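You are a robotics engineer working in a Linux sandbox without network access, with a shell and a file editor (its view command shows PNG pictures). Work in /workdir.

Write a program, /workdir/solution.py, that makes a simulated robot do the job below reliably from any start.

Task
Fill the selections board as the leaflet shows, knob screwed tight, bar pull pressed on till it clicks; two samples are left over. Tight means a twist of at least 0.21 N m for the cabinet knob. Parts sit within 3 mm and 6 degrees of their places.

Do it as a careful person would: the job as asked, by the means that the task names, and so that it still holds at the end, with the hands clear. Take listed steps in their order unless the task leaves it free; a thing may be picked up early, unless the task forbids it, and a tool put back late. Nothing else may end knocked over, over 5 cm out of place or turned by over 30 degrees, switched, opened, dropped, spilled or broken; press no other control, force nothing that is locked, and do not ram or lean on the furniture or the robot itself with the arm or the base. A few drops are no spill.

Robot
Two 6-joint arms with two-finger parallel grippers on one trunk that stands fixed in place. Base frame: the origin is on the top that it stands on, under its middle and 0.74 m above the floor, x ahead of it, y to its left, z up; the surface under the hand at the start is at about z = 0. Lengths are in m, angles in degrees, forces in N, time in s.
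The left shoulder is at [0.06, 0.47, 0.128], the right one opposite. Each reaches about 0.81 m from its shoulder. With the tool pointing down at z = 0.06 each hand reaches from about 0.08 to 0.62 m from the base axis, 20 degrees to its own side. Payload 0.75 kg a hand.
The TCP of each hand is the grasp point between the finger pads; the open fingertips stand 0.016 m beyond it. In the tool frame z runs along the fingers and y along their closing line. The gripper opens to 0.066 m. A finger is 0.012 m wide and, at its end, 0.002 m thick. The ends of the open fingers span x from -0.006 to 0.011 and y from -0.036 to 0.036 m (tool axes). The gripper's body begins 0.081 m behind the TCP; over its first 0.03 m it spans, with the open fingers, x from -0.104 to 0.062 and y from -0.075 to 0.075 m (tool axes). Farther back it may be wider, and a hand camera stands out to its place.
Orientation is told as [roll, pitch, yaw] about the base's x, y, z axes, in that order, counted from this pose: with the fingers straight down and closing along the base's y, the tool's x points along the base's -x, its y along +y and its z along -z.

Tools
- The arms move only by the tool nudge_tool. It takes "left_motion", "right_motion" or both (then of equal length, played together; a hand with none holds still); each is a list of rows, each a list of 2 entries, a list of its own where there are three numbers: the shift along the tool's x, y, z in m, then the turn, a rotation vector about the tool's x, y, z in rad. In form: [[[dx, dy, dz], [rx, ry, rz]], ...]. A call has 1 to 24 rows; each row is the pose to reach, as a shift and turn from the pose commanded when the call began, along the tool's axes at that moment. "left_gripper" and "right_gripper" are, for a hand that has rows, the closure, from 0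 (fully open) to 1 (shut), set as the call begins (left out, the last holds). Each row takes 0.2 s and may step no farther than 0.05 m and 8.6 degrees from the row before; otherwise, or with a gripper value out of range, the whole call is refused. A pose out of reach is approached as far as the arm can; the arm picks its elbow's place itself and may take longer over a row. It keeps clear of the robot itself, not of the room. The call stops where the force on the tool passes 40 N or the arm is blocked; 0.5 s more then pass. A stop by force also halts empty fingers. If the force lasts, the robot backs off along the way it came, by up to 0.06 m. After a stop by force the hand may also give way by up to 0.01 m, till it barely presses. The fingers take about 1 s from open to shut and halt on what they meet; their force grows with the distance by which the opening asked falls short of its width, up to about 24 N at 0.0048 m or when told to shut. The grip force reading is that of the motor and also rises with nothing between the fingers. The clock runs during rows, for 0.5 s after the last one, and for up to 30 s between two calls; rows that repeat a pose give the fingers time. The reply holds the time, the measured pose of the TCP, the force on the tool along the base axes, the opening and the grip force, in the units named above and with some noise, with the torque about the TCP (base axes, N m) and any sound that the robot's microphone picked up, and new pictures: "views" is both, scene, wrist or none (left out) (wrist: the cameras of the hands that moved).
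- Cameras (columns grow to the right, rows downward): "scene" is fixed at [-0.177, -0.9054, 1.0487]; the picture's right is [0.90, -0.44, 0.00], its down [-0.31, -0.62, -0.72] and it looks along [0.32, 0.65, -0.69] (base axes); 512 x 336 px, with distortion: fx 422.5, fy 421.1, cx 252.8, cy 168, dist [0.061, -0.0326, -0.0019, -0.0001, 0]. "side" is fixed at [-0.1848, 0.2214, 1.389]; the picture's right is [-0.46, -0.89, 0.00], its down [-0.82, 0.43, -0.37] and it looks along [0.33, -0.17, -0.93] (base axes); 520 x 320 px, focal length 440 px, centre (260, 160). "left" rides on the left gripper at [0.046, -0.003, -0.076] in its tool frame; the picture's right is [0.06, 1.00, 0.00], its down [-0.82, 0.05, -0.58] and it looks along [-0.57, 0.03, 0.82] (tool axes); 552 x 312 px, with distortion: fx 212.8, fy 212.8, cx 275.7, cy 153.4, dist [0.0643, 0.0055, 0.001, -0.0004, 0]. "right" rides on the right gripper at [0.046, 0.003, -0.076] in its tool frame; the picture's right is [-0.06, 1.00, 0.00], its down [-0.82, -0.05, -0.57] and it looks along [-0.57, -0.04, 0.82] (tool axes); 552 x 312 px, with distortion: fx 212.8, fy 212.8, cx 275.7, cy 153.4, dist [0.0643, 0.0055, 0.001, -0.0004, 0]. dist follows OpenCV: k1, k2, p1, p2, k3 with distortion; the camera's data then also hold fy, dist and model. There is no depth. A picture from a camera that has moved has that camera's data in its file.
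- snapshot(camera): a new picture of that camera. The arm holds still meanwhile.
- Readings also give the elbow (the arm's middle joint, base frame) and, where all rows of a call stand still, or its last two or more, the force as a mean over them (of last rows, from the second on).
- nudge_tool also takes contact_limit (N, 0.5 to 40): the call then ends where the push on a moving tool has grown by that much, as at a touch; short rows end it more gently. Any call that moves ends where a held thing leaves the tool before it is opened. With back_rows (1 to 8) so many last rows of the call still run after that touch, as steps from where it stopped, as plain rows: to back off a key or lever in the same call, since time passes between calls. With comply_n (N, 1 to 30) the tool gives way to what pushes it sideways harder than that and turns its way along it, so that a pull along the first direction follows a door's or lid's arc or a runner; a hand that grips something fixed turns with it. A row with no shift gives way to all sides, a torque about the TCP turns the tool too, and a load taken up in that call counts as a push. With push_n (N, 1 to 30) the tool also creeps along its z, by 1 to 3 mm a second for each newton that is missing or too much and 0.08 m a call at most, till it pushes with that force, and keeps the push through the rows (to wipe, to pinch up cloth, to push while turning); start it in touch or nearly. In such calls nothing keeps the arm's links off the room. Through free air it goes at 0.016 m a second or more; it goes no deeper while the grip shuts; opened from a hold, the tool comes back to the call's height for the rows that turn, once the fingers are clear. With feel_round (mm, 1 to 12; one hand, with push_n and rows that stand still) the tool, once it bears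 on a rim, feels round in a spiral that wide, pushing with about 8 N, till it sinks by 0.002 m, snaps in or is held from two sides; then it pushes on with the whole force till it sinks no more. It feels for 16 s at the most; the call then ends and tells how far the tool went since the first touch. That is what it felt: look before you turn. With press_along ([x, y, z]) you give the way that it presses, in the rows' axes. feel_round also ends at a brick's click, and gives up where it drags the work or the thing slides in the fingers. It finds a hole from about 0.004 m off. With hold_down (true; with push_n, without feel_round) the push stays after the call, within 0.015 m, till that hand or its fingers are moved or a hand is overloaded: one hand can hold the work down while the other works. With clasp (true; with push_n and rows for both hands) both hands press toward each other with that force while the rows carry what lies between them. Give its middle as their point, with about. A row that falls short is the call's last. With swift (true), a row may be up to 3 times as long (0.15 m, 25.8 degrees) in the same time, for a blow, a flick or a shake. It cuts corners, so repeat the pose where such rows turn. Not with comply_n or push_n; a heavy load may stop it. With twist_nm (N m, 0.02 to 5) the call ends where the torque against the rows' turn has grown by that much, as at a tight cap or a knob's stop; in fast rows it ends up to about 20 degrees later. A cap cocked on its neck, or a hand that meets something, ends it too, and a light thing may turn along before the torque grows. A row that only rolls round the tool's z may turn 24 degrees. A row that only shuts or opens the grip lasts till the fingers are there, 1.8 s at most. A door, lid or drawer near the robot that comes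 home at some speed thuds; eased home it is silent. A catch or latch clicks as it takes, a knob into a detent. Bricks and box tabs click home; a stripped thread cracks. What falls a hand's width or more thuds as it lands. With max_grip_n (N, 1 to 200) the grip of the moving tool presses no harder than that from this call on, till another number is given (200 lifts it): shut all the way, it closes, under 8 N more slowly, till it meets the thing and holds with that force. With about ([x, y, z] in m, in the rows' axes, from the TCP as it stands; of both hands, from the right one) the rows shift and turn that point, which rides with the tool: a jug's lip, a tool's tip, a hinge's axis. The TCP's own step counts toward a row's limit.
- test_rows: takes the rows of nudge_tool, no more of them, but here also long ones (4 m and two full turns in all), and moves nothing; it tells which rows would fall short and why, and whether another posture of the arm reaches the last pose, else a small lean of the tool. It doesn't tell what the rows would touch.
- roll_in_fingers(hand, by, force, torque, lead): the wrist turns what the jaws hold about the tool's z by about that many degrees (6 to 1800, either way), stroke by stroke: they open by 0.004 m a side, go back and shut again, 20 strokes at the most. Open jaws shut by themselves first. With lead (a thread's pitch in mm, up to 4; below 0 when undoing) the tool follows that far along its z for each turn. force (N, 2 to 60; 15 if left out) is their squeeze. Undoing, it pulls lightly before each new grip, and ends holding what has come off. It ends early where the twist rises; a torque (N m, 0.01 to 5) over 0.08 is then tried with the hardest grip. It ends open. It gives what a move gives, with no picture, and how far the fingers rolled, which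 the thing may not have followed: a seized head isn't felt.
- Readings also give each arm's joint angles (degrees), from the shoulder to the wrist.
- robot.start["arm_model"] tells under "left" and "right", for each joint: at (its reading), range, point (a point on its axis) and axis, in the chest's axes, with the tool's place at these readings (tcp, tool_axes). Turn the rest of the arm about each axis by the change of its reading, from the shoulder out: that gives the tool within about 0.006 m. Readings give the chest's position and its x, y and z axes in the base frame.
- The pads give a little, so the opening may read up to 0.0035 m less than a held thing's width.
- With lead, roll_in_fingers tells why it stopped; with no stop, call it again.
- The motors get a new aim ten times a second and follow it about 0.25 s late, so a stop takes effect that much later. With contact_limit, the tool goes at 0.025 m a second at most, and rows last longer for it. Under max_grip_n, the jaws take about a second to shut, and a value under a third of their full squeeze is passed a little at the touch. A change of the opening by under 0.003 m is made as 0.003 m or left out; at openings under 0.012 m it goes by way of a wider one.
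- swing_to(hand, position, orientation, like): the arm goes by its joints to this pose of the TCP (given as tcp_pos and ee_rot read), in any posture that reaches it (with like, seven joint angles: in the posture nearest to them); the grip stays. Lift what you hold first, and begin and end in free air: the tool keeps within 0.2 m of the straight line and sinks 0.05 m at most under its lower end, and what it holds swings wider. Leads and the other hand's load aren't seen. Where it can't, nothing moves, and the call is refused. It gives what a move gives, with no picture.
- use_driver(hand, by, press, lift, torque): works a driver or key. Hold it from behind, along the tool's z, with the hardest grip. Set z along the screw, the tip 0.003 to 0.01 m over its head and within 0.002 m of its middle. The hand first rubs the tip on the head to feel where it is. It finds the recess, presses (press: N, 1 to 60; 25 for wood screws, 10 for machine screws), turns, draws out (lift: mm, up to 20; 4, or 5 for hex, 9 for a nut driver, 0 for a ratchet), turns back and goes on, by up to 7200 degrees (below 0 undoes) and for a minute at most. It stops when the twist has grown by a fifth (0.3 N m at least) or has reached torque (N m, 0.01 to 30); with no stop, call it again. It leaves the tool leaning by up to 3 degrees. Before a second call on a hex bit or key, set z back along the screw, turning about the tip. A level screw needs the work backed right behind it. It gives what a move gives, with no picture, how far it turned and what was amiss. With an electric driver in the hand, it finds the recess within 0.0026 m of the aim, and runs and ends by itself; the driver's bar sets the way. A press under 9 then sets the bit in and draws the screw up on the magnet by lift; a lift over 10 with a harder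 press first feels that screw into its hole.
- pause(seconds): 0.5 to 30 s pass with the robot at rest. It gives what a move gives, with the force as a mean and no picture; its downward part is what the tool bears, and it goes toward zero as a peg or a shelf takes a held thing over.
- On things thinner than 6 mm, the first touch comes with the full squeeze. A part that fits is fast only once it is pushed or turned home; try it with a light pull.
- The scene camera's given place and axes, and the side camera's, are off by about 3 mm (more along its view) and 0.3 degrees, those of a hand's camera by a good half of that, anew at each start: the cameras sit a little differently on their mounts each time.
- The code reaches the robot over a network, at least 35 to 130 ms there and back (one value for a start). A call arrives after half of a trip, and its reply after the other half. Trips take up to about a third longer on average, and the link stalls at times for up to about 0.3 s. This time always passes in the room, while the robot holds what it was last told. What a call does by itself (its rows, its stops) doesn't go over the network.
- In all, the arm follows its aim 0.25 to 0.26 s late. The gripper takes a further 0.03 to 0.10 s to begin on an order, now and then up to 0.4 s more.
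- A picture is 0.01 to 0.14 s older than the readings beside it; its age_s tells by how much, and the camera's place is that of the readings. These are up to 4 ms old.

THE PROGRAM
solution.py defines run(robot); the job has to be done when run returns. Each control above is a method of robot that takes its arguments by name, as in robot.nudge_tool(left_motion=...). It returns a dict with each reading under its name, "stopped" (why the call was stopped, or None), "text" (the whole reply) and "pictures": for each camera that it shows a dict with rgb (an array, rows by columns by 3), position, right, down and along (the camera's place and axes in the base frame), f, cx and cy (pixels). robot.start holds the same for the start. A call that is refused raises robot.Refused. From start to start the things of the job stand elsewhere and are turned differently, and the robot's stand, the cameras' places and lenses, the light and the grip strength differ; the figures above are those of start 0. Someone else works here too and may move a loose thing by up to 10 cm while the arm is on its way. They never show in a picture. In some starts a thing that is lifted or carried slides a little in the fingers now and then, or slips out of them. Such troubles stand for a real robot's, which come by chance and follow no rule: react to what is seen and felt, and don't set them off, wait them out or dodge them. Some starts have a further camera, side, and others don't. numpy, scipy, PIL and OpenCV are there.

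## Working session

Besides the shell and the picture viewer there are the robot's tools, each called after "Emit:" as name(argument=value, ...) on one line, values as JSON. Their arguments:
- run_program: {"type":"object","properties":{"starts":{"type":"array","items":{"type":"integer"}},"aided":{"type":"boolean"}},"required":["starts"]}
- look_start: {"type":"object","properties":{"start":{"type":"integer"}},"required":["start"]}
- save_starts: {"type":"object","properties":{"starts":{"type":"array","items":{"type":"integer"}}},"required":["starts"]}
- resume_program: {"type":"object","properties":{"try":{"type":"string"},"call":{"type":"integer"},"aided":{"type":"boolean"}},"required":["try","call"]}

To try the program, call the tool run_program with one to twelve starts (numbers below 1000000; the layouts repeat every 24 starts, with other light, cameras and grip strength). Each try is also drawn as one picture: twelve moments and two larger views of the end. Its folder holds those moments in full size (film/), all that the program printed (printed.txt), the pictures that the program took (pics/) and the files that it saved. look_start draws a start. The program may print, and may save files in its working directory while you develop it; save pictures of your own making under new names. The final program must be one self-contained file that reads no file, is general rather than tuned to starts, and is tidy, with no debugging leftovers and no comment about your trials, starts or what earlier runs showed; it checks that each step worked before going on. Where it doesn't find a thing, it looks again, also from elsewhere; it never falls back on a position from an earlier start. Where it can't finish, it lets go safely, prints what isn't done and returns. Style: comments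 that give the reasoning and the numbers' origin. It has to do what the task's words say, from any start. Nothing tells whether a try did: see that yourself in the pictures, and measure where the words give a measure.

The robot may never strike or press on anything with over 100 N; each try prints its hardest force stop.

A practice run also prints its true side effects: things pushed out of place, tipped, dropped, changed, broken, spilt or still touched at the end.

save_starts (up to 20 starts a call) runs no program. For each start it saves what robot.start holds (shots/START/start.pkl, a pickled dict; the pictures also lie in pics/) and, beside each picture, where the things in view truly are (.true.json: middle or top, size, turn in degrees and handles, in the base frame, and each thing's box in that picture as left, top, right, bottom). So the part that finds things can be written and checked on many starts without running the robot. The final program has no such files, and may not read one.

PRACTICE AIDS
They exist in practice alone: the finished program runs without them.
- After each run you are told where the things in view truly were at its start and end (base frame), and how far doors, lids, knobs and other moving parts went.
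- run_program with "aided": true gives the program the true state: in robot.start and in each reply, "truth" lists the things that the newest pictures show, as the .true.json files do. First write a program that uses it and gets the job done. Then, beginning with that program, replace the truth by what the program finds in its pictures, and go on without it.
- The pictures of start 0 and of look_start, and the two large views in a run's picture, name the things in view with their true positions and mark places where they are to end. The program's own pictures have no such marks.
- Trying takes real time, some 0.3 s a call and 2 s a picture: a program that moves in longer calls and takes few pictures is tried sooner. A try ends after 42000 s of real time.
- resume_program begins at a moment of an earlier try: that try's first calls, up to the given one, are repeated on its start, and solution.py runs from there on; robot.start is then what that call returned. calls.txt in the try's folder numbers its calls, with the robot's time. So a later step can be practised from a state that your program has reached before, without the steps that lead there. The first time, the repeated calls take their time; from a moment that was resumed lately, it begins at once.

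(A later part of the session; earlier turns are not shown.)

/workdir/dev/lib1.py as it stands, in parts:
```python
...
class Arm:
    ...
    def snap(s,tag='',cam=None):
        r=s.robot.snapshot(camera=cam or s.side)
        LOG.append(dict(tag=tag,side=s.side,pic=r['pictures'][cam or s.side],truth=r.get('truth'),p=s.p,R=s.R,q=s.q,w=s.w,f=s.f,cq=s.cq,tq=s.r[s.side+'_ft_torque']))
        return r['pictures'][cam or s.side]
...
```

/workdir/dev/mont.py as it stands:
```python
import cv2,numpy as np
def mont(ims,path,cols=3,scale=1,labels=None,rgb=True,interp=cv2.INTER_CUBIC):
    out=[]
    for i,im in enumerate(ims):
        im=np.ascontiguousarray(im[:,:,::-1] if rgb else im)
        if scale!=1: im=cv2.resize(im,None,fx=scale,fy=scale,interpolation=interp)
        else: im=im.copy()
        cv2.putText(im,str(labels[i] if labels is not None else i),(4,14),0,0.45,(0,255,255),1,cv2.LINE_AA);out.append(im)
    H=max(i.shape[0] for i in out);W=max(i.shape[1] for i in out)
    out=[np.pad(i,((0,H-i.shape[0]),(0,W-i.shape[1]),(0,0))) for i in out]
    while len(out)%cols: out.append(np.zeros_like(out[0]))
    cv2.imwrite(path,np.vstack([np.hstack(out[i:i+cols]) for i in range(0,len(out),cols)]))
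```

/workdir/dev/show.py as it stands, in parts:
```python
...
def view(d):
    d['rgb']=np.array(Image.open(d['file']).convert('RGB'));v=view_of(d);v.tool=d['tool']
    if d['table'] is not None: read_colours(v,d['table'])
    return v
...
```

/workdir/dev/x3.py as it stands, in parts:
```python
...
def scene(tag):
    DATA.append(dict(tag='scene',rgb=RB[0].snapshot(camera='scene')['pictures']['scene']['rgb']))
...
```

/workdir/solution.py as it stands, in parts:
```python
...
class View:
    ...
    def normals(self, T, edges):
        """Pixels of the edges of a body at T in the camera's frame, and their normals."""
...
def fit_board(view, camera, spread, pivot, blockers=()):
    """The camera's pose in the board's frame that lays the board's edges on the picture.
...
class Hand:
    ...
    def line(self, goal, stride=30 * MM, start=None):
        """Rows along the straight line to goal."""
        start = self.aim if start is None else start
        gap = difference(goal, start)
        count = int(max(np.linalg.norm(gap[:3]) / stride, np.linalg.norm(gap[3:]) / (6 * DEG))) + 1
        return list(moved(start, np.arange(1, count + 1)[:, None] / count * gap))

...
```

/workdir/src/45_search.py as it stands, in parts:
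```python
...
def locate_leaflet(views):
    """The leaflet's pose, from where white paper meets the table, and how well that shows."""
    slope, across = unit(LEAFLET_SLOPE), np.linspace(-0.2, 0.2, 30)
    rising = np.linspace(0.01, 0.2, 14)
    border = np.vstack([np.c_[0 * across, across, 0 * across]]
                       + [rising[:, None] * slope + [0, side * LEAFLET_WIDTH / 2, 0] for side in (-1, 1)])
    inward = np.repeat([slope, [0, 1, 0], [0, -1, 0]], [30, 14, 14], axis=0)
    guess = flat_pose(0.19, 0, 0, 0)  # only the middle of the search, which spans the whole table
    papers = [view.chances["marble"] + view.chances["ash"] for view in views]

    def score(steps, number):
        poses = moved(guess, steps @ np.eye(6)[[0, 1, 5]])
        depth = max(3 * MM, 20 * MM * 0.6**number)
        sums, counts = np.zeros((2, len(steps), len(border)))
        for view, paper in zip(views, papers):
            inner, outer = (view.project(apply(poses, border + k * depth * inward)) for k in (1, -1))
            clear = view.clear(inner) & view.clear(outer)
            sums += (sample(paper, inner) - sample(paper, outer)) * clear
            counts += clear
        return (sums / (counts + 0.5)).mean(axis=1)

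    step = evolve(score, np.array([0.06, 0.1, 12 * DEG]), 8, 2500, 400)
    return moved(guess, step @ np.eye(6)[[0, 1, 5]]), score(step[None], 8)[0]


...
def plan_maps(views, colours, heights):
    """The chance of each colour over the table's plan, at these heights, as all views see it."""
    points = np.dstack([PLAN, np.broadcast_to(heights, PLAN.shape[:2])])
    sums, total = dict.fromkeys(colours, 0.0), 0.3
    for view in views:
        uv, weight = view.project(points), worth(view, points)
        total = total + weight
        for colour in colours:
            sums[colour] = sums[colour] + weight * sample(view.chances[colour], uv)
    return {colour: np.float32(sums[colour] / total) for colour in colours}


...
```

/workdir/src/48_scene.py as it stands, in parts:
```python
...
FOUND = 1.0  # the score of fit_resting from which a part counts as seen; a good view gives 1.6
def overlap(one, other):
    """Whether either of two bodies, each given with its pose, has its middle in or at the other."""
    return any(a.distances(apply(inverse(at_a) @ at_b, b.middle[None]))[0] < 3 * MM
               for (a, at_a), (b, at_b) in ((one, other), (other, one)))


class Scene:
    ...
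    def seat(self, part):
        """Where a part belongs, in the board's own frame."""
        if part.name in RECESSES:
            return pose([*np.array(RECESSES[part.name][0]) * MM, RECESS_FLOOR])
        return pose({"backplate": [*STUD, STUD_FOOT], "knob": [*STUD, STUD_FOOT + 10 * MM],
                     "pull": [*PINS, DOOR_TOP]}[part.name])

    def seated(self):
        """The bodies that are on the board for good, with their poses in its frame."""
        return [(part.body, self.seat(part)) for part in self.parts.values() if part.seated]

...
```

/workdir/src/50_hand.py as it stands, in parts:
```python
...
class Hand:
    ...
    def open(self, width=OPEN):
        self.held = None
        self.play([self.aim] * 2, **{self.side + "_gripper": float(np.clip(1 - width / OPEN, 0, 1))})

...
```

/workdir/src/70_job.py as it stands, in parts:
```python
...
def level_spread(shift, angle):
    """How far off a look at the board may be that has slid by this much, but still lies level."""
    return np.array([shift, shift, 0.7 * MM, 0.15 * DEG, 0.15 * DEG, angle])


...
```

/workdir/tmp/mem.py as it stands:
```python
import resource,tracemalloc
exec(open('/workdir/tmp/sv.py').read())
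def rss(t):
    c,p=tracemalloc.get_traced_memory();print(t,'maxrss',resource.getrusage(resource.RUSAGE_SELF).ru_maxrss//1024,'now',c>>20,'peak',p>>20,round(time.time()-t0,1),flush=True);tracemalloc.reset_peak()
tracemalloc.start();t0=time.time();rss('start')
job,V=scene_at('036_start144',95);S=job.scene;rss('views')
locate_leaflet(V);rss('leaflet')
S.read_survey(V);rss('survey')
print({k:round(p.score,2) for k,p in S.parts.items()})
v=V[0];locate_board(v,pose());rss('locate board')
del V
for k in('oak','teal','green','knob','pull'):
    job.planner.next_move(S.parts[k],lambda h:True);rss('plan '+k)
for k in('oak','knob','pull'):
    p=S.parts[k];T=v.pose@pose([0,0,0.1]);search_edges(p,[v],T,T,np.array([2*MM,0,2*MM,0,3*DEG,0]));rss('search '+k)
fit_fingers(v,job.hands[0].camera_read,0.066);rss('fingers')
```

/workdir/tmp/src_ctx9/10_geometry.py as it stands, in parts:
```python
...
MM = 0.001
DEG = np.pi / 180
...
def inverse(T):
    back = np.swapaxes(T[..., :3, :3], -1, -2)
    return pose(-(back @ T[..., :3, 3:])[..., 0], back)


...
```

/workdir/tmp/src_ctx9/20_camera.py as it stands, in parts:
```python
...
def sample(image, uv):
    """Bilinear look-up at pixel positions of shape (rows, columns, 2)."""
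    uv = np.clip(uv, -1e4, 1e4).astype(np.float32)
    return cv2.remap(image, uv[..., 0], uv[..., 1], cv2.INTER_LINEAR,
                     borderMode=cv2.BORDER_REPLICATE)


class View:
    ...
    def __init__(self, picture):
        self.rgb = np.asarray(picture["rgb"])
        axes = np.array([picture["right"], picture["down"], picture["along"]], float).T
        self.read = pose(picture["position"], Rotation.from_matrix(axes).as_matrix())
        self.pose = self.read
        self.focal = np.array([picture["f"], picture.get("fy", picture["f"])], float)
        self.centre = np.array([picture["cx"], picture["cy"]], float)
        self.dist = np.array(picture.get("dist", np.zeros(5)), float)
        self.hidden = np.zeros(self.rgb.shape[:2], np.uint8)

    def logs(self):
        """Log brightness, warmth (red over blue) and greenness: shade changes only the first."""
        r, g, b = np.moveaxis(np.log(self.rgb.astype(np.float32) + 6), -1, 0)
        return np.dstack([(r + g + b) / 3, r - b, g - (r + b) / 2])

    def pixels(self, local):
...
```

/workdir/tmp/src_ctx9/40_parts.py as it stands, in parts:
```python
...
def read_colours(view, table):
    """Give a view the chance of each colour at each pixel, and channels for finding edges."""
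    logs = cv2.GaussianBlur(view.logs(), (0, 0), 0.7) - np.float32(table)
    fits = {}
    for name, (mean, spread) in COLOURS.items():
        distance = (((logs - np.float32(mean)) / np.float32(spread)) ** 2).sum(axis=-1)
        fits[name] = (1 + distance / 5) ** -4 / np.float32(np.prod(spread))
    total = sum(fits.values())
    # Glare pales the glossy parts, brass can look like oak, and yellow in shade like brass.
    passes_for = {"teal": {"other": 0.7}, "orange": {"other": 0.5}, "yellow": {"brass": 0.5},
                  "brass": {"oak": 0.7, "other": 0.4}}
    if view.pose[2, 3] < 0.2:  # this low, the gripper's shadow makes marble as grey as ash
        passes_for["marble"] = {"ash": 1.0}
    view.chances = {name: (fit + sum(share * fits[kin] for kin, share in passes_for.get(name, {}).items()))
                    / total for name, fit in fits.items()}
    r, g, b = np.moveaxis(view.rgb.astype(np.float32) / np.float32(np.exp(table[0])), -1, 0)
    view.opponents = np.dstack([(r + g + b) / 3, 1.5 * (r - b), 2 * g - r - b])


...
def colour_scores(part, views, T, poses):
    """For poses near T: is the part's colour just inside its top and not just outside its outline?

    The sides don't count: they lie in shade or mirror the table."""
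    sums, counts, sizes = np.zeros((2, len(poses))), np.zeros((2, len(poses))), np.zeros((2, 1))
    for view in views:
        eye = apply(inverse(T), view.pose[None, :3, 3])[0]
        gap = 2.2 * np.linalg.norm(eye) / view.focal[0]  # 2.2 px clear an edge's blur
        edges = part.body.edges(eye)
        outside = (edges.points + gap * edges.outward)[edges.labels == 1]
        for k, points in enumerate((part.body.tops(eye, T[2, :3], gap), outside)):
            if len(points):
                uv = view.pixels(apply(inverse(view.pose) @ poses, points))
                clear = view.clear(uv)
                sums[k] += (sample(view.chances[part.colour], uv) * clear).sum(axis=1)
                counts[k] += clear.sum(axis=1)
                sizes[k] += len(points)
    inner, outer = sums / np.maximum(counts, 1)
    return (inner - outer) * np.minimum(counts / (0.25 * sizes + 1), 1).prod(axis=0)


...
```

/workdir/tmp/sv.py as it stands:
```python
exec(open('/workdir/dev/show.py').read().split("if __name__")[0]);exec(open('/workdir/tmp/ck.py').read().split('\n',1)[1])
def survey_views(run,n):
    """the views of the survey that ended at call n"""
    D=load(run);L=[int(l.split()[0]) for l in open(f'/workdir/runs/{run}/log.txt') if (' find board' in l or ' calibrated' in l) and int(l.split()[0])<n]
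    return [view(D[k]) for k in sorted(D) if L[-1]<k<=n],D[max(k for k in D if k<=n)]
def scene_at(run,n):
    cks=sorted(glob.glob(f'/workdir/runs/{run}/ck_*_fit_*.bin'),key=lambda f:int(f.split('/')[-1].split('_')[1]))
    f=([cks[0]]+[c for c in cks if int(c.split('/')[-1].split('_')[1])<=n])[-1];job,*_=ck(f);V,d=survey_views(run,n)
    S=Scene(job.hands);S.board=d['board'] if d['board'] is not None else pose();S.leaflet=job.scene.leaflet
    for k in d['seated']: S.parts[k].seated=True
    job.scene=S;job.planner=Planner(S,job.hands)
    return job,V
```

```bash
cd /workdir && python3 - <<'E'
def sub(p,*pairs):
    s=open(p).read()
    for a,b in pairs:
        assert s.count(a)==1,(p,a)
        s=s.replace(a,b)
    open(p,'w').write(s)
sub('src/20_camera.py',('''        self.hidden = np.zeros(self.rgb.shape[:2], np.uint8)

''','''        self.hidden = np.zeros(self.rgb.shape[:2], np.uint8)
        self.chances = {}  # of each colour at each pixel, in bytes: a survey holds 270 such images

    def chance(self, colour, uv):
        return sample(self.chances[colour], uv) / np.float32(255)

'''))
sub('src/40_parts.py',('''    view.chances = {name: (fit + sum(share * fits[kin] for kin, share in passes_for.get(name, {}).items()))
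                    / total for name, fit in fits.items()}
''','''    for name, fit in fits.items():
        kindred = sum(share * fits[kin] for kin, share in passes_for.get(name, {}).items())
        view.chances[name] = np.uint8(255 * (fit + kindred) / total + 0.5)
'''),('sample(view.chances[part.colour], uv)','view.chance(part.colour, uv)'))
sub('src/45_search.py',('''    papers = [view.chances["marble"] + view.chances["ash"] for view in views]
''',''),('''        for view, paper in zip(views, papers):
''','''        for view in views:
'''),('''            sums += (sample(paper, inner) - sample(paper, outer)) * clear
''','''            for paper in ("marble", "ash"):  # in the light, and in shade
                sums += (view.chance(paper, inner) - view.chance(paper, outer)) * clear
'''),('sample(view.chances[colour], uv)','view.chance(colour, uv)'))
E
dev/mk.sh; python3 tmp/mem.py 2>&1 | head -6 | sed 's/np.float64//g'; grep -n -A12 '^def view' dev/show.py | cut -c1-200
```

```text
start maxrss 85 now 0 peak 0 0.0
Traceback (most recent call last):
  File "/workdir/tmp/mem.py", line 6, in <module>
    job,V=scene_at('036_start144',95);S=job.scene;rss('views')
          ~~~~~~~~^^^^^^^^^^^^^^^^^^^
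  File "<string>", line 8, in scene_at
11:def view(d):
12-    d['rgb']=np.array(Image.open(d['file']).convert('RGB'));v=view_of(d);v.tool=d['tool']
13-    if d['table'] is not None: read_colours(v,d['table'])
14-    return v
15-def overlay(d,scale=2,board=False):
16-    v=view(d);im=cv2.resize(np.clip(v.rgb*1.3,0,255).astype(np.uint8),None,fx=scale,fy=scale,interpolation=cv2.INTER_CUBIC)
17-    for name,T in d.get('fits',[]):
18-        e=seen_edges(PARTS[name],v,T);uv=v.project(apply(T,e.points))
19-        for p,l,k in zip((uv+0.5)*scale-0.5,e.labels,v.clear(uv)):
20-            if k: cv2.circle(im,tuple(int(x) for x in np.round(p*16)),14,(255,0,0) if l else (0,255,0),-1,cv2.LINE_AA,4)
21-    return im
22-if __name__=='__main__':
23-    D=load(sys.argv[1]);ns=[int(a) for a in sys.argv[2:]]
```

```bash
cd /workdir && python3 tmp/mem.py 2>&1 | tail -5 | cut -c1-200; grep -n -A6 'def view_of' dev/*.py | cut -c1-220
```

```text
  File "<string>", line 13, in view
  File "/workdir/src/40_parts.py", line 52, in read_colours
    view.chances[name] = np.uint8(255 * (fit + kindred) / total + 0.5)
    ^^^^^^^^^^^^
AttributeError: 'View' object has no attribute 'chances'. Did you mean: 'chance'?
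dev/load.py:5:def view_of(d):
dev/load.py-6-    v=View.__new__(View);v.__dict__.update({k:d[k] for k in('rgb','read','pose','focal','centre','dist','joints','width')});v.hidden=np.zeros(v.rgb.shape[:2],np.uint8);v.mount=d['mount']
dev/load.py-7-    if 'finger_mask' in globals(): v.hidden=finger_mask(v,d['mount'],d['width'])
dev/load.py-8-    return v
dev/load.py-9-def runs(pat='00[89]'):
dev/load.py-10-    for f in sorted(glob.glob(f'/workdir/runs/{pat}_start*/data.pkl')):
dev/load.py-11-        D=pickle.load(open(f,'rb'));T=[d for d in D if d['tag']=='truth'][0]
```

```bash
cd /workdir && sed -i 's/v=View.__new__(View);/v=View.__new__(View);v.chances={};/' dev/load.py && python3 tmp/mem.py 2>&1 | head -6 | sed 's/np.float64//g'; awk '$1>=175 && $1<=262' runs/036_start155/log.txt | grep -v 'lead\|  board\|  fit\|  at' | cut -c1-120 | head -70
```

```text
start maxrss 85 now 0 peak 0 0.0
views maxrss 214 now 95 peak 113 1.7
leaflet maxrss 234 now 95 peak 120 2.6
survey maxrss 260 now 95 peak 148 19.5
{'oak': (1.83), 'walnut': (1.91), 'ash': (1.47), 'marble': (1.83), 'granite': (1.61), 'teal': (1.76), 'orange': (1.77), 'green': (1.97), 'blue': (1.99), 'yellow': (1.64), 'pink': (1.9), 'backplate': (1.97), 'knob': (1.55), 'pull': (1.91)}
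locate board maxrss 260 now 95 peak 102 19.5
176 plan marble left 2.5 lean -10 -10 open [63. 63.] True [ 95. -13. 146.  -8.  52. -26.  55.  42.  60.   4.  66. 141.]
181 loose marble [ 0.1 -0.1 -0.3  0.  -0.  -0.3] 1.83
184 loose marble [-0.1  0.  -0.3 -0.   0.  -0.1] 1.73
184 take marble left [-0.2 -0.9  0.2 -0.1  0.2  0.3] 3
185 way out [0. 0. 0.]
187   held [-0.3  0.1 -0.4 -0.  -2.  -0. ] [0.88 0.88] [0.81 0.79]
191   held [-0.3  0.3 -0.8 -0.  -1.8 -0.1] [0.87 0.87] [0.8  0.87]
194   held [-0.4  0.1 -0.6 -0.  -1.8 -0. ] [0.89 0.89] [0.86 0.86]
194  hover [ 0.4 -0.1  0.2  0.2 -0.1  0. ]
195 landed [-0.8 -1.  -0.5 -0.2  0.2 -0. ] [ 2.9 -4.9  8.8] 3.0
197 pushed marble [-0.2  0.3 -3.5 -0.2  0.  -0.1] [ 3.6 -3.3 11.4] 
198   held [ 0.2  0.2 -0.1  0.   4.1 -0.2] [0.8  0.83] [0.84 0.94]
198   kin [ 0.1 -0.5 -3.9 -6.1  0.1  0.1] seen [ 0.3 -0.5 -3.7 -6.1  0.   0.1] 0.86
198   rise -1.5 0.7
210   held [ 0.4  0.2 -0.2  0.1  4.5 -0.2] [0.86 0.86] [0.99 0.99]
210  hover [-0.1 -1.4 -0.2 -0.5 -0.  -0. ]
212   held [ 0.4  0.2 -0.2  0.1  4.6 -0.2] [0.9 0.9] [0.97 0.96]
212  hover [-0.2 -0.1 -0.4 -0.3  0.2 -0.2]
213 landed [ 0.1 -0.3 -1.2 -0.  -0.  -0.1] [ 5.1 -8.6  8.5] 2.9
215 pushed marble [ 0.1 -0.4 -1.4 -0.2 -0.1  0.1] [ 5.7 -8.1 12.3] 
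216   held [ 0.1  0.2  0.1  0.1  4.1 -0.2] [0.82 0.82] [0.89 0.89]
216   kin [ 0.4 -0.2 -1.6  0.3 -0.1  0.1] seen [ 0.4 -0.2 -1.4  0.3 -0.1  0. ] 0.9
216   rise -1.6 0.2
229   held [ 0.5  0.2 -0.2  0.1  5.1 -0.3] [0.88 0.87] [0.97 0.97]
229  hover [ 0.6  0.1  0.6 -1.  -0.   0.1]
231   held [ 0.5  0.2 -0.2  0.1  5.1 -0.2] [0.9 0.9] [0.97 0.97]
231  hover [-1.4  0.4  0.1  0.3  0.1 -0. ]
233   held [ 0.4  0.2 -0.1  0.1  5.  -0.3] [0.86 0.86] [0.96 0.96]
233  hover [-0.3  0.4 -1.4  0.2  0.  -0.1]
235   held [ 0.3  0.2 -0.   0.1  4.7 -0.3] [0.84 0.84] [0.87 0.87]
235  hover [-1.   0.3 -4.1  0.3  0.1  0.1]
236 landed [-0.4 -1.4 -0.6 -0.2 -0.  -0.1] [  7.  -10.4   8.3] 1.8
239 pushed marble [ 0.1 -1.5 -1.6 -0.3 -0.1 -0.2] [ 4.8 -5.6 10.5] 
240   held [ 0.8  0.2 -0.2  0.   7.  -0.2] [0.8 0.8] [0.83 0.83]
240   kin [ 0.3 -2.2 -1.5 -2.6  0.  -0.2] seen [ 0.1 -2.1 -1.4 -2.6 -0.  -0.2] 0.89
240   rise -0.4 1.6
249   held [ 1.4  0.1 -0.7  0.1  8.4 -0.1] [0.84 0.84] [0.83 0.84]
249  hover [ 0.4  0.   0.7 -1.3 -0.  -0.1]
250 landed [-0.1  0.4 -0.1 -0.1 -0.2 -0.2] [ 0.9 -2.2  2.3] 3.2
255 pushed marble [-0.2 -0.4 -5.8 -0.5 -0.  -0.1] [ 6.3 -9.4 12.6] 
256   held [ 0.6  0.2  0.   0.   6.9 -0.2] [0.79 0.79] [0.86 0.87]
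256   kin [-0.1  0.3 -6.7  1.1  0.1 -0. ] seen [-0.   0.4 -6.5  1.2  0.  -0. ] 0.88
256   rise -6.2 0.3
262 seated marble [ 0.2 -0.3  0.5 -0.2 -0.4 -0. ] 1.82 rise 0.7 
```

```bash
cd /workdir && dev/final.sh && wc solution.py && cat src/10_geometry.py src/25_fingers.py src/30_board.py
```

```text
  2141  13974 108724 solution.py
import cv2
import numpy as np
from scipy.spatial.transform import Rotation

MM = 0.001
DEG = np.pi / 180
UP = np.array([0.0, 0.0, 1.0])
TOOL_DOWN = np.diag([-1.0, 1.0, -1.0])  # the tool's axes at roll = pitch = yaw = 0


# --------------------------------------------------------------------------------------
# Geometry. A pose is a 4 x 4 matrix; most helpers also take stacks of them.
# --------------------------------------------------------------------------------------
def pose(position=(0, 0, 0), rotation=np.eye(3)):
    position, rotation = np.asarray(position, float), np.asarray(rotation, float)
    out = np.zeros(np.broadcast_shapes(position.shape[:-1], rotation.shape[:-2]) + (4, 4))
    out[..., :3, :3], out[..., :3, 3], out[..., 3, 3] = rotation, position, 1
    return out


def inverse(T):
    back = np.swapaxes(T[..., :3, :3], -1, -2)
    return pose(-(back @ T[..., :3, 3:])[..., 0], back)


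def apply(T, points):
    return points @ np.swapaxes(T[..., :3, :3], -1, -2) + T[..., None, :3, 3]


def turn(axis, angle):
    """Rotation about axis 0, 1 or 2."""
    c, s = np.cos(angle), np.sin(angle)
    i, j = (axis + 1) % 3, (axis + 2) % 3
    out = np.zeros(np.shape(angle) + (3, 3))
    out[..., axis, axis] = 1
    out[..., i, i], out[..., i, j], out[..., j, i], out[..., j, j] = c, -s, s, c
    return out


def rotation_of(vector):
    return Rotation.from_rotvec(vector).as_matrix()


def vector_of(rotation):
    return Rotation.from_matrix(rotation).as_rotvec()


def moved(T, step, pivot=None):
    """T shifted by step[:3] and turned by step[3:] about pivot, all in the outer frame."""
    step = np.asarray(step, float)
    pivot = T[:3, 3] if pivot is None else pivot
    spin = rotation_of(step[..., 3:])
    return pose(pivot + spin @ (T[:3, 3] - pivot) + step[..., :3], spin @ T[:3, :3])


def shifted(T, shift):
    return pose(T[:3, 3] + shift, T[:3, :3])


def difference(A, B):
    """The step for which moved(B, step) is A."""
    spin = A[..., :3, :3] @ np.swapaxes(B[..., :3, :3], -1, -2)
    return np.concatenate([A[..., :3, 3] - B[..., :3, 3], vector_of(spin)], axis=-1)


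def flat_pose(x, y, z, yaw):
    return pose(np.stack(np.broadcast_arrays(x, y, z), axis=-1), turn(2, yaw))


def yaw_of(T):
    return np.arctan2(T[1, 0], T[0, 0])


def tool_axes(yaw, lean=0.0):
    """Fingers down, yawed, then leaning toward the side that the hand's camera looks to."""
    return turn(2, yaw) @ turn(1, -lean) @ TOOL_DOWN


def wrap(angle, period=2 * np.pi):
    return (angle + period / 2) % period - period / 2


def unit(v):
    return v / (np.linalg.norm(v, axis=-1, keepdims=True) + 1e-12)


class Chain:
    """Closed-form kinematics of one arm: turret, two links in a plane, spherical wrist."""

    MOVING = [0, 1, 3, 4, 5, 6]  # the third of the seven listed joints is a dummy

    def __init__(self, start, side):
        model = start["arm_model"][side]
        points = np.array(model["point"])
        upper = points[3] - points[1]
        self.mirror = np.sign(model["axis"][0][2])
        self.shoulder = points[1] + start["chest position"]
        self.upper = np.linalg.norm(upper)
        self.fore = np.linalg.norm(points[5] - points[3])
        self.hand = np.linalg.norm(model["tcp"] - points[5])
        self.limits = np.array(model["range"])[self.MOVING] * DEG
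        # The elbow stands a little ahead of the line that the shoulder's reading tells.
        outward = turn(2, self.mirror * model["at"][0] * DEG)[:, 0]
        self.bend = np.arctan2(upper @ outward, upper[2]) - model["at"][1] * DEG

    def forward(self, q):
        q = np.moveaxis(np.asarray(q, float), -1, 0)
        turret = turn(2, self.mirror * q[0])
        upper = turret @ turn(1, q[1] + self.bend)
        fore = turret @ turn(1, q[1] + q[2])
        tool = fore @ turn(2, self.mirror * q[3]) @ turn(1, q[4]) @ turn(2, self.mirror * q[5])
        return pose(self.shoulder + self.upper * upper[..., 2] + self.fore * fore[..., 2]
                    + self.hand * tool[..., 2], tool)

    def joints(self, T):
        """Joint angles with the elbow up and the wrist bent down; NaN where out of reach."""
        wrist = T[..., :3, 3] - self.hand * T[..., :3, 2] - self.shoulder
        out, up = np.hypot(wrist[..., 0], wrist[..., 1]), wrist[..., 2]
        azimuth = np.arctan2(wrist[..., 1], wrist[..., 0])
        cosine = (out**2 + up**2 - self.upper**2 - self.fore**2) / (2 * self.upper * self.fore)
        # The rounded readings of a straight arm can lie a hair beyond its reach.
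        elbow = np.arccos(np.where(cosine < 1.01, np.clip(cosine, -1, 1), np.nan))
        lift = np.arctan2(out, up) - np.arctan2(self.fore * np.sin(elbow),
                                                self.upper + self.fore * np.cos(elbow))
        rest = turn(1, -lift - elbow) @ turn(2, -azimuth) @ T[..., :3, :3]
        return np.stack([self.mirror * azimuth, lift - self.bend, elbow + self.bend,
                         self.mirror * np.arctan2(rest[..., 1, 2], rest[..., 0, 2]),
                         np.arccos(np.clip(rest[..., 2, 2], -1, 1)),
                         self.mirror * np.arctan2(rest[..., 2, 1], -rest[..., 2, 0])], axis=-1)

    def margin(self, q):
        """How far the joints are from their limits, a straight elbow and a straight wrist."""
        low, high = self.limits.T.copy()
        low[2], low[4] = self.bend + 8 * DEG, 15 * DEG
        low[3], high[3] = -100 * DEG, 100 * DEG
        return np.nan_to_num(np.minimum(q - low, high - q).min(axis=-1), nan=-1.0)


# --------------------------------------------------------------------------------------
# The fingers as their own camera sees them
# --------------------------------------------------------------------------------------
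OPEN = 66 * MM
TIP = 16 * MM  # how far the fingertips stand beyond the TCP

# One finger's outline in the tool's frame, y counted from its pad: a point on the outer
# ridge, the near and the far corner of the tip, and a point on the far inner edge.
FINGER = np.array([[15.9, 21, -23.4], [8.9, 0.1, 16.2], [-1.3, -0.1, 15.9], [-20.9, 5.45, -38.4]]) * MM


def finger_outlines(width):
    return [(FINGER + [0, width / 2, 0]) * [1, side, 1] for side in (-1, 1)]


def finger_mask(view, mount, width):
    """The pixels hidden by the fingers and by the round feet that they stand on."""
    mask = np.zeros(view.rgb.shape[:2], np.uint8)
    for side, outline in zip((-1, 1), finger_outlines(width)):
        ridge, near, far, inner = view.pixels(apply(inverse(mount), outline))
        foot = view.pixels(apply(inverse(mount), np.array(
            [[24 * MM, side * (width / 2 + y), -41.5 * MM] for y in (8 * MM, 20 * MM)])))
        down = far + 3 * (inner - far)
        for corners in ([near + 5 * (ridge - near), near, far, down],
                        [foot[0] + 20 * (foot[1] - foot[0]), foot[0], down]):
            polygon = np.array(corners + [down + [side * 2000, 0]])
            cv2.fillPoly(mask, [np.round(polygon).astype(np.int32)], 1)
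    return cv2.dilate(mask, np.ones((5, 5), np.uint8))


def fit_fingers(view, mount, width):
    """The camera's mount shifted so that the fingers' outlines fit, and the share that does."""
    parts = []
    for side, (ridge, near, far, inner) in zip((-1, 1), finger_outlines(width)):
        for a, b, outward, count in ((near, ridge, [1, 0, 1], 30), (near, far, [0, -side, 0], 8),
                                     (far, inner, [0, -side, 0], 30)):
            along = np.linspace(0.15, 0.85, count)[:, None]
            parts.append(Edges(a + along * (b - a), unit(b - a), outward))
    edges = Edges.joined(parts)
    bright = np.sqrt(view.rgb.astype(np.float32).mean(axis=2))
    for reach in (12, 8, 4, 2, 2):
        uv, normal = view.normals(inverse(mount), edges)
        offset, height = nearest_peak(*profiles(bright, uv, normal, reach), reach)
        found = uv + offset[:, None] * normal
        for number in range(4):
            miss, jacobian = slopes(lambda steps: ((view.pixels(
                (edges.points - mount[:3, 3] - steps[:, None]) @ mount[:3, :3]) - found)
                * normal).sum(axis=-1), 3)
            weight = np.clip(height, 0, 2) / (1 + (miss / (reach * 0.5**number)) ** 2) + 1e-6
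            mount = shifted(mount, -np.linalg.solve(jacobian.T @ (jacobian * weight[:, None]),
                                                    jacobian.T @ (weight * miss)))
    return mount, np.mean((abs(miss) < 0.5) & (height > 0.5))


# --------------------------------------------------------------------------------------
# The board. Its frame has the origin on the table under its middle, x toward the leaflet
# and y to the left. The figures were measured by triangulation from hand-camera pictures.
# --------------------------------------------------------------------------------------
BOARD_SIZE = (219 * MM, 348.6 * MM)
BOARD_TOP, RECESS_FLOOR = 18 * MM, 12 * MM
DOOR_MIDDLE, DOOR_SIZE, DOOR_TOP = np.array([40, -103]) * MM, (113.7 * MM, 115.6 * MM), 30 * MM
STUD, STUD_FOOT, STUD_TOP = np.array([40, -95]) * MM, 24.5 * MM, 45 * MM
PINS, PIN_TOP = np.array([40, -146]) * MM, 39.5 * MM  # midway between the two pins
LABELS = np.array([[-28, 100], [-28, 0], [-28, -103], [-99.1, 100], [-99.1, -72]]) * MM
LABEL_SHAPE = rectangle(11.4 * MM, 56.3 * MM)

# Which sample goes into which recess, in the order of the leaflet's steps 2 to 5.
RECESSES = {
    "oak": ((40, 135), rectangle(111 * MM, 46.9 * MM)),
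    "walnut": ((40, 68), rectangle(111 * MM, 46.9 * MM)),
    "marble": ((72, 0), rectangle(45.9 * MM, 45.9 * MM)),
    "granite": ((8, 0), rectangle(45.9 * MM, 45.9 * MM)),
    "teal": ((-68, 135), regular(42.8 * MM, 6)),
    "orange": ((-68, 68), regular(42.8 * MM, 6)),
    "green": ((-68, -12), regular(38.7 * MM, 28)),
    "blue": ((-68, -72), regular(38.7 * MM, 28)),
    "yellow": ((-68, -132), regular(38.7 * MM, 28)),
}
RECESS_RIMS = {name: np.array(at) * MM + shape for name, (at, shape) in RECESSES.items()}
DOOR_RIM = DOOR_MIDDLE + rectangle(*DOOR_SIZE)
DOOR_PANEL = STUD + rectangle(49.8 * MM, 39.8 * MM)

# Every edge faces its brighter side. The label tells recesses (their number), outlines
# that show only against what lies behind them (-2) and the rest (-1).
BOARD_EDGES = Edges.joined(
    [rim(shape, BOARD_TOP, 4 * MM, 1, number) for number, shape in enumerate(RECESS_RIMS.values())]
    + [rim(at + LABEL_SHAPE, BOARD_TOP, 4 * MM, -1, -1) for at in LABELS]
    + [rim(DOOR_PANEL, DOOR_TOP, 4 * MM, 1, -1), rim(DOOR_RIM, DOOR_TOP, 5 * MM, -1, -2),
       rim(rectangle(*BOARD_SIZE), BOARD_TOP, 7 * MM, 1, -2)])


def board_edges(eye, blockers):
    """The edges that can be seen from eye, past these (body, pose) pairs; all in the board's frame."""
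    edges = BOARD_EDGES
    points, sight = edges.points, eye - edges.points
    low = points[:, 2] < DOOR_TOP - MM
    facing = (sight * edges.outward).sum(axis=1) * np.where(low, 1, -1) > 0
    crossing = points + sight * ((DOOR_TOP - points[:, 2]) / sight[:, 2])[:, None]
    hidden = low & (abs(crossing[:, :2] - DOOR_MIDDLE) < np.add(DOOR_SIZE, 3 * MM) / 2).all(1)
    for body, T in blockers:
        local = apply(inverse(T), np.vstack([eye, points]))
        hidden |= body.pierced(local[1:], local[0], False, 2 * MM)
    return edges[~(hidden | facing & (edges.labels == -2))]


def fit_board(view, camera, spread, pivot, blockers=()):
    """The camera's pose in the board's frame that lays the board's edges on the picture.

    The search begins at camera, which may be off by spread (shift, and turn about pivot).
    Returns the pose, its information matrix and the share of the edge points found."""
    edges = board_edges(camera[:3, 3], blockers)
    bright = view.logs()[..., 0].copy()
    uv, normal = view.normals(inverse(camera), edges)
    seen = view.clear(uv)
    if seen.sum() < 25:
        return camera, None, 0.0
    every = 1 + seen.sum() // 200
    points, normal = edges.points[seen][::every], normal[seen][::every]
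    doubt = view.focal[0] * max(spread[3:].max(), spread[0] / np.linalg.norm(camera[:3, 3] - pivot))
    blurs = [blur for blur in (5, 5, 4, 3, 3, 2, 2, 1.5, 1.5, 1, 1) if blur < 1.5 + doubt / 2]
    gradients = {}
    for blur in set(blurs):
        smooth = cv2.GaussianBlur(bright, (0, 0), blur)
        free = cv2.dilate(view.hidden, np.ones((int(2 * blur) + 1,) * 2, np.uint8)) == 0
        gradients[blur] = np.dstack([cv2.Sobel(smooth, cv2.CV_32F, 1 - k, k, scale=blur / 8) * free
                                     for k in (0, 1)])

    def score(steps, number):
        uv = view.pixels(apply(inverse(moved(camera, steps, pivot)), points))
        rise = (sample(gradients[blurs[number]], uv) * normal).sum(axis=-1)
        return np.tanh(rise / 0.05).mean(axis=1)

    def misses(cameras):
        return ((view.pixels(apply(inverse(cameras), points)) - found) * normal).sum(axis=-1)

    step = evolve(score, spread, len(blurs), *((6000, 1200) if spread[3] > DEG else (1000, 300)))
    for reach in (3, 2, 2, 2):
        uv, normal = view.normals(inverse(moved(camera, step, pivot)), edges)
        seen = view.clear(uv)
        if seen.sum() < 25:
            return camera, None, 0.0
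        points, uv, normal = edges.points[seen], uv[seen], normal[seen]
        offset, height = nearest_peak(*profiles(bright, uv, normal, reach), reach)
        found = uv + offset[:, None] * normal
        trust = np.clip(height / 0.12, 0, 1) * (height > 0.03)
        for _ in range(3):
            miss, jacobian = slopes(lambda steps: misses(moved(camera, step + steps, pivot)), 6)
            weight = trust / (1 + (miss / (0.2 * reach)) ** 2)
            step = step - np.linalg.solve(jacobian.T @ (jacobian * weight[:, None]) + np.diag(spread**-2),
                                          jacobian.T @ (weight * miss) + step / spread**2)
    camera = moved(camera, step, pivot)
    miss, jacobian = slopes(lambda steps: misses(moved(camera, steps)), 6)
    # Neighbouring edge points err together, hence 0.5 px where a single one gives 0.2 px.
    information = jacobian.T @ (jacobian * weight[:, None]) / 0.5**2 + 100 * np.eye(6)
    return camera, information, np.mean((abs(miss) < 0.7) & (trust > 0.2))


def board_template(pixel):
    """Brightness and warmth of the board from above, against those of the table."""
    half = int(0.23 / pixel)
    image = np.zeros((2 * half + 1, 2 * half + 1, 2), np.float32)

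    def paint(polygon, value):
        cv2.fillPoly(image, [np.round((polygon[:, ::-1] / pixel + half) * 16).astype(np.int32)],
                     value, shift=4)

    paint(rectangle(*BOARD_SIZE), (-0.35, -0.4))
    for shape in RECESS_RIMS.values():
        paint(shape, (-0.55, -0.4))
    for shape in [DOOR_RIM] + [at + LABEL_SHAPE for at in LABELS]:
        paint(shape, (0.1, -0.15))
    return image


def locate_board(view, base):
    """A first guess of the board's pose, ahead of base: match its plan with the picture laid flat."""
    pixel = 4 * MM
    xs, ys = np.arange(-0.1, 0.7, pixel), np.arange(-0.48, 0.48, pixel)
    uv = view.project(apply(base, np.stack(np.broadcast_arrays(xs[:, None], ys, BOARD_TOP), axis=-1)))
    seen = view.clear(uv).astype(np.float32)[..., None]

    def band(image, weight):
        def mean(blur):
            total = cv2.GaussianBlur(weight, (0, 0), blur)[..., None] + 1e-3
            return cv2.GaussianBlur(image * weight, (0, 0), blur) / total
        return np.clip((mean(1.2) - mean(7)) * np.float32([1, 2]), -0.3, 0.3) * weight

    flat = band(sample(view.logs(), uv)[..., :2], seen)
    plan = board_template(pixel)
    plan = band(plan, np.ones_like(plan[..., :1]))
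    half, best = len(plan) // 2, (-np.inf, None)
    for yaw in range(-40, 41, 4):
        spin = cv2.getRotationMatrix2D((half, half), yaw, 1)
        match = cv2.matchTemplate(flat, cv2.warpAffine(plan, spin, plan.shape[:2]), cv2.TM_CCORR)
        row, column = np.unravel_index(match.argmax(), match.shape)
        if match.max() > best[0]:
            best = match.max(), flat_pose(xs[row + half], ys[column + half], 0, yaw * DEG)
    return base @ best[1]
```

```bash
cd /workdir && python3 - <<'E'
import ast,re,collections,builtins
s=open('solution.py').read();t=ast.parse(s)
loads=collections.Counter();
for n in ast.walk(t):
    if isinstance(n,ast.Name) and isinstance(n.ctx,ast.Load): loads[n.id]+=1
    if isinstance(n,ast.Attribute) and isinstance(n.ctx,ast.Load): loads[n.attr]+=1
defs=set()
for n in ast.walk(t):
    if isinstance(n,(ast.FunctionDef,ast.ClassDef)): defs.add(n.name)
    if isinstance(n,ast.Name) and isinstance(n.ctx,ast.Store): defs.add(n.id)
    if isinstance(n,ast.Attribute) and isinstance(n.ctx,ast.Store): defs.add(n.attr)
    if isinstance(n,ast.arg): defs.add(n.arg)
print('never read',[d for d in defs if not loads[d] and not d.startswith('_')])
names={n.id for n in ast.walk(t) if isinstance(n,ast.Name) and isinstance(n.ctx,ast.Load)}
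print('undefined',[n for n in names if n not in defs and not hasattr(builtins,n)])
for f in ast.walk(t):
    if isinstance(f,ast.FunctionDef):
        st={n.id for n in ast.walk(f) if isinstance(n,ast.Name) and isinstance(n.ctx,ast.Store)}|{a.arg for a in f.args.args}
        ld={n.id for n in ast.walk(f) if isinstance(n,ast.Name) and isinstance(n.ctx,ast.Load)}
        u=[x for x in st-ld if x not in('_','self')]
        if u: print(f.name,u)
print([ (i+1,len(l)) for i,l in enumerate(s.split('\n')) if len(l)>110])
print(re.findall(r'.*\b(?:trial|start \d|runs?\b|debug|log\(|open\().*',s))
E
```

```text
never read ['run']
undefined ['refusal', 'trouble', 'cv2', 'np', 'Rotation']
[(572, 112), (995, 114), (1602, 112), (1773, 114), (1824, 117)]
['        r, g, b = np.moveaxis(np.log(self.rgb.astype(np.float32) + 6), -1, 0)', 'MISHAPS = (Trouble, ValueError, cv2.error)  # a fit that runs away ends in one of the last two', '        for before, step in zip(steps, steps[1:]):  # let a turn run on beyond half a circle', '    def open(self, width=OPEN):', '        hand.open(opening)', '            hand.open()', '        hand.open(hold.opening)', '        hand.open(hold.opening)', '        hand.open()', '                hand.open(hand.width + 12 * MM)', '            hold.hand.open()', 'def run(robot):']
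```

```bash
cd /workdir && for n in 572 995 1602 1773 1824; do sed -n ${n}p solution.py; done; for f in src/*.py; do echo $f $(tail -c 60 $f | python3 -c "import sys;s=sys.stdin.read();print(len(s)-len(s.rstrip('\n')))"); done
```

```text
        return np.min([(points @ normals.T - offsets).max(axis=-1) for normals, offsets in self.planes], axis=0)
            if score > FOUND and part.pose is None and not any(overlap((part.body, T), other) for other in taken):
                yield hand.line(a, 15 * MM) + across + [b] + hand.line(goal, 15 * MM, b), 20 * height + 2 * fold
                    camera, _, share = fit_board(view, inverse(guess) @ view.pose, level_spread(12 * MM, 3 * DEG),
            camera, _, share = fit_board(view, inverse(board) @ view.pose, level_spread(doubt * MM, doubt / 4 * DEG),
src/10_geometry.py 3
src/20_camera.py 3
src/25_fingers.py 3
src/30_board.py 3
src/40_parts.py 3
src/45_search.py 3
src/48_scene.py 3
src/50_hand.py 3
src/60_plan.py 3
src/70_job.py 1
```

```bash
cd /workdir && python3 - <<'E'
def sub(p,*pairs):
    s=open(p).read()
    for a,b in pairs:
        assert s.count(a)==1,(p,a)
        s=s.replace(a,b)
    open(p,'w').write(s)
sub('src/10_geometry.py',('import cv2\nimport numpy as np\n','''"""Fill the selections board as its leaflet shows.

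The recesses leave 0.4 mm a side, while the arms are millimetres and degrees off what they read.
So everything rests on the hand cameras, and on fitting known shapes to their pictures:

1. Each arm looks at the board from several sides, which tells its own and its camera's errors.
2. Both survey the table and find the loose parts and the leaflet by colour and outline.
3. In the leaflet's order, each part is looked at again, taken, measured in the fingers against
   the board, lowered in, and seen to be seated. The pull is first stood up on the table.
4. The knob is screwed down stroke by stroke till the wrist's twist tells that it is tight, and
   the pull is pressed till it is heard to snap.

Whenever a step fails, what is held is put back and the table is surveyed anew. The sizes of
the parts and of the board were measured in the hand cameras' pictures.
"""
import cv2
import numpy as np
'''))
sub('src/40_parts.py',('''        return np.min([(points @ normals.T - offsets).max(axis=-1) for normals, offsets in self.planes], axis=0)
''','''        gaps = [(points @ normals.T - offsets).max(axis=-1) for normals, offsets in self.planes]
        return np.min(gaps, axis=0)
'''))
sub('src/48_scene.py',('''            if score > FOUND and part.pose is None and not any(overlap((part.body, T), other) for other in taken):
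''','''            if (score > FOUND and part.pose is None
                    and not any(overlap((part.body, T), other) for other in taken)):
'''))
sub('src/60_plan.py',('''                yield hand.line(a, 15 * MM) + across + [b] + hand.line(goal, 15 * MM, b), 20 * height + 2 * fold
''','''                path = hand.line(a, 15 * MM) + across + [b] + hand.line(goal, 15 * MM, b)
                yield path, 20 * height + 2 * fold
'''))
sub('src/70_job.py',('''                    camera, _, share = fit_board(view, inverse(guess) @ view.pose, level_spread(12 * MM, 3 * DEG),
                                                 np.zeros(3), self.scene.seated())
''','''                    camera, _, share = fit_board(view, inverse(guess) @ view.pose,
                                                 level_spread(12 * MM, 3 * DEG), np.zeros(3),
                                                 self.scene.seated())
'''),('''            camera, _, share = fit_board(view, inverse(board) @ view.pose, level_spread(doubt * MM, doubt / 4 * DEG),
                                         self.scene.seat(part)[:3, 3], blockers)
''','''            camera, _, share = fit_board(view, inverse(board) @ view.pose,
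                                         level_spread(doubt * MM, doubt / 4 * DEG),
                                         self.scene.seat(part)[:3, 3], blockers)
'''))
E
dev/final.sh; grep -c '#D' solution.py; awk 'length>110' solution.py | wc -l; md5sum solution.py
cat > dev/chk.py <<'E'
# chk.py RUN: printed text of each try of a run
import sys,glob
for r in sorted(glob.glob(f'/workdir/runs/{sys.argv[1]}_start*')): print(r.split('/')[-1],open(r+'/printed.txt').read().replace('\n',' | '))
E
```

```text
0
0
834c080baa2557939fe506b4864f9292  solution.py
```

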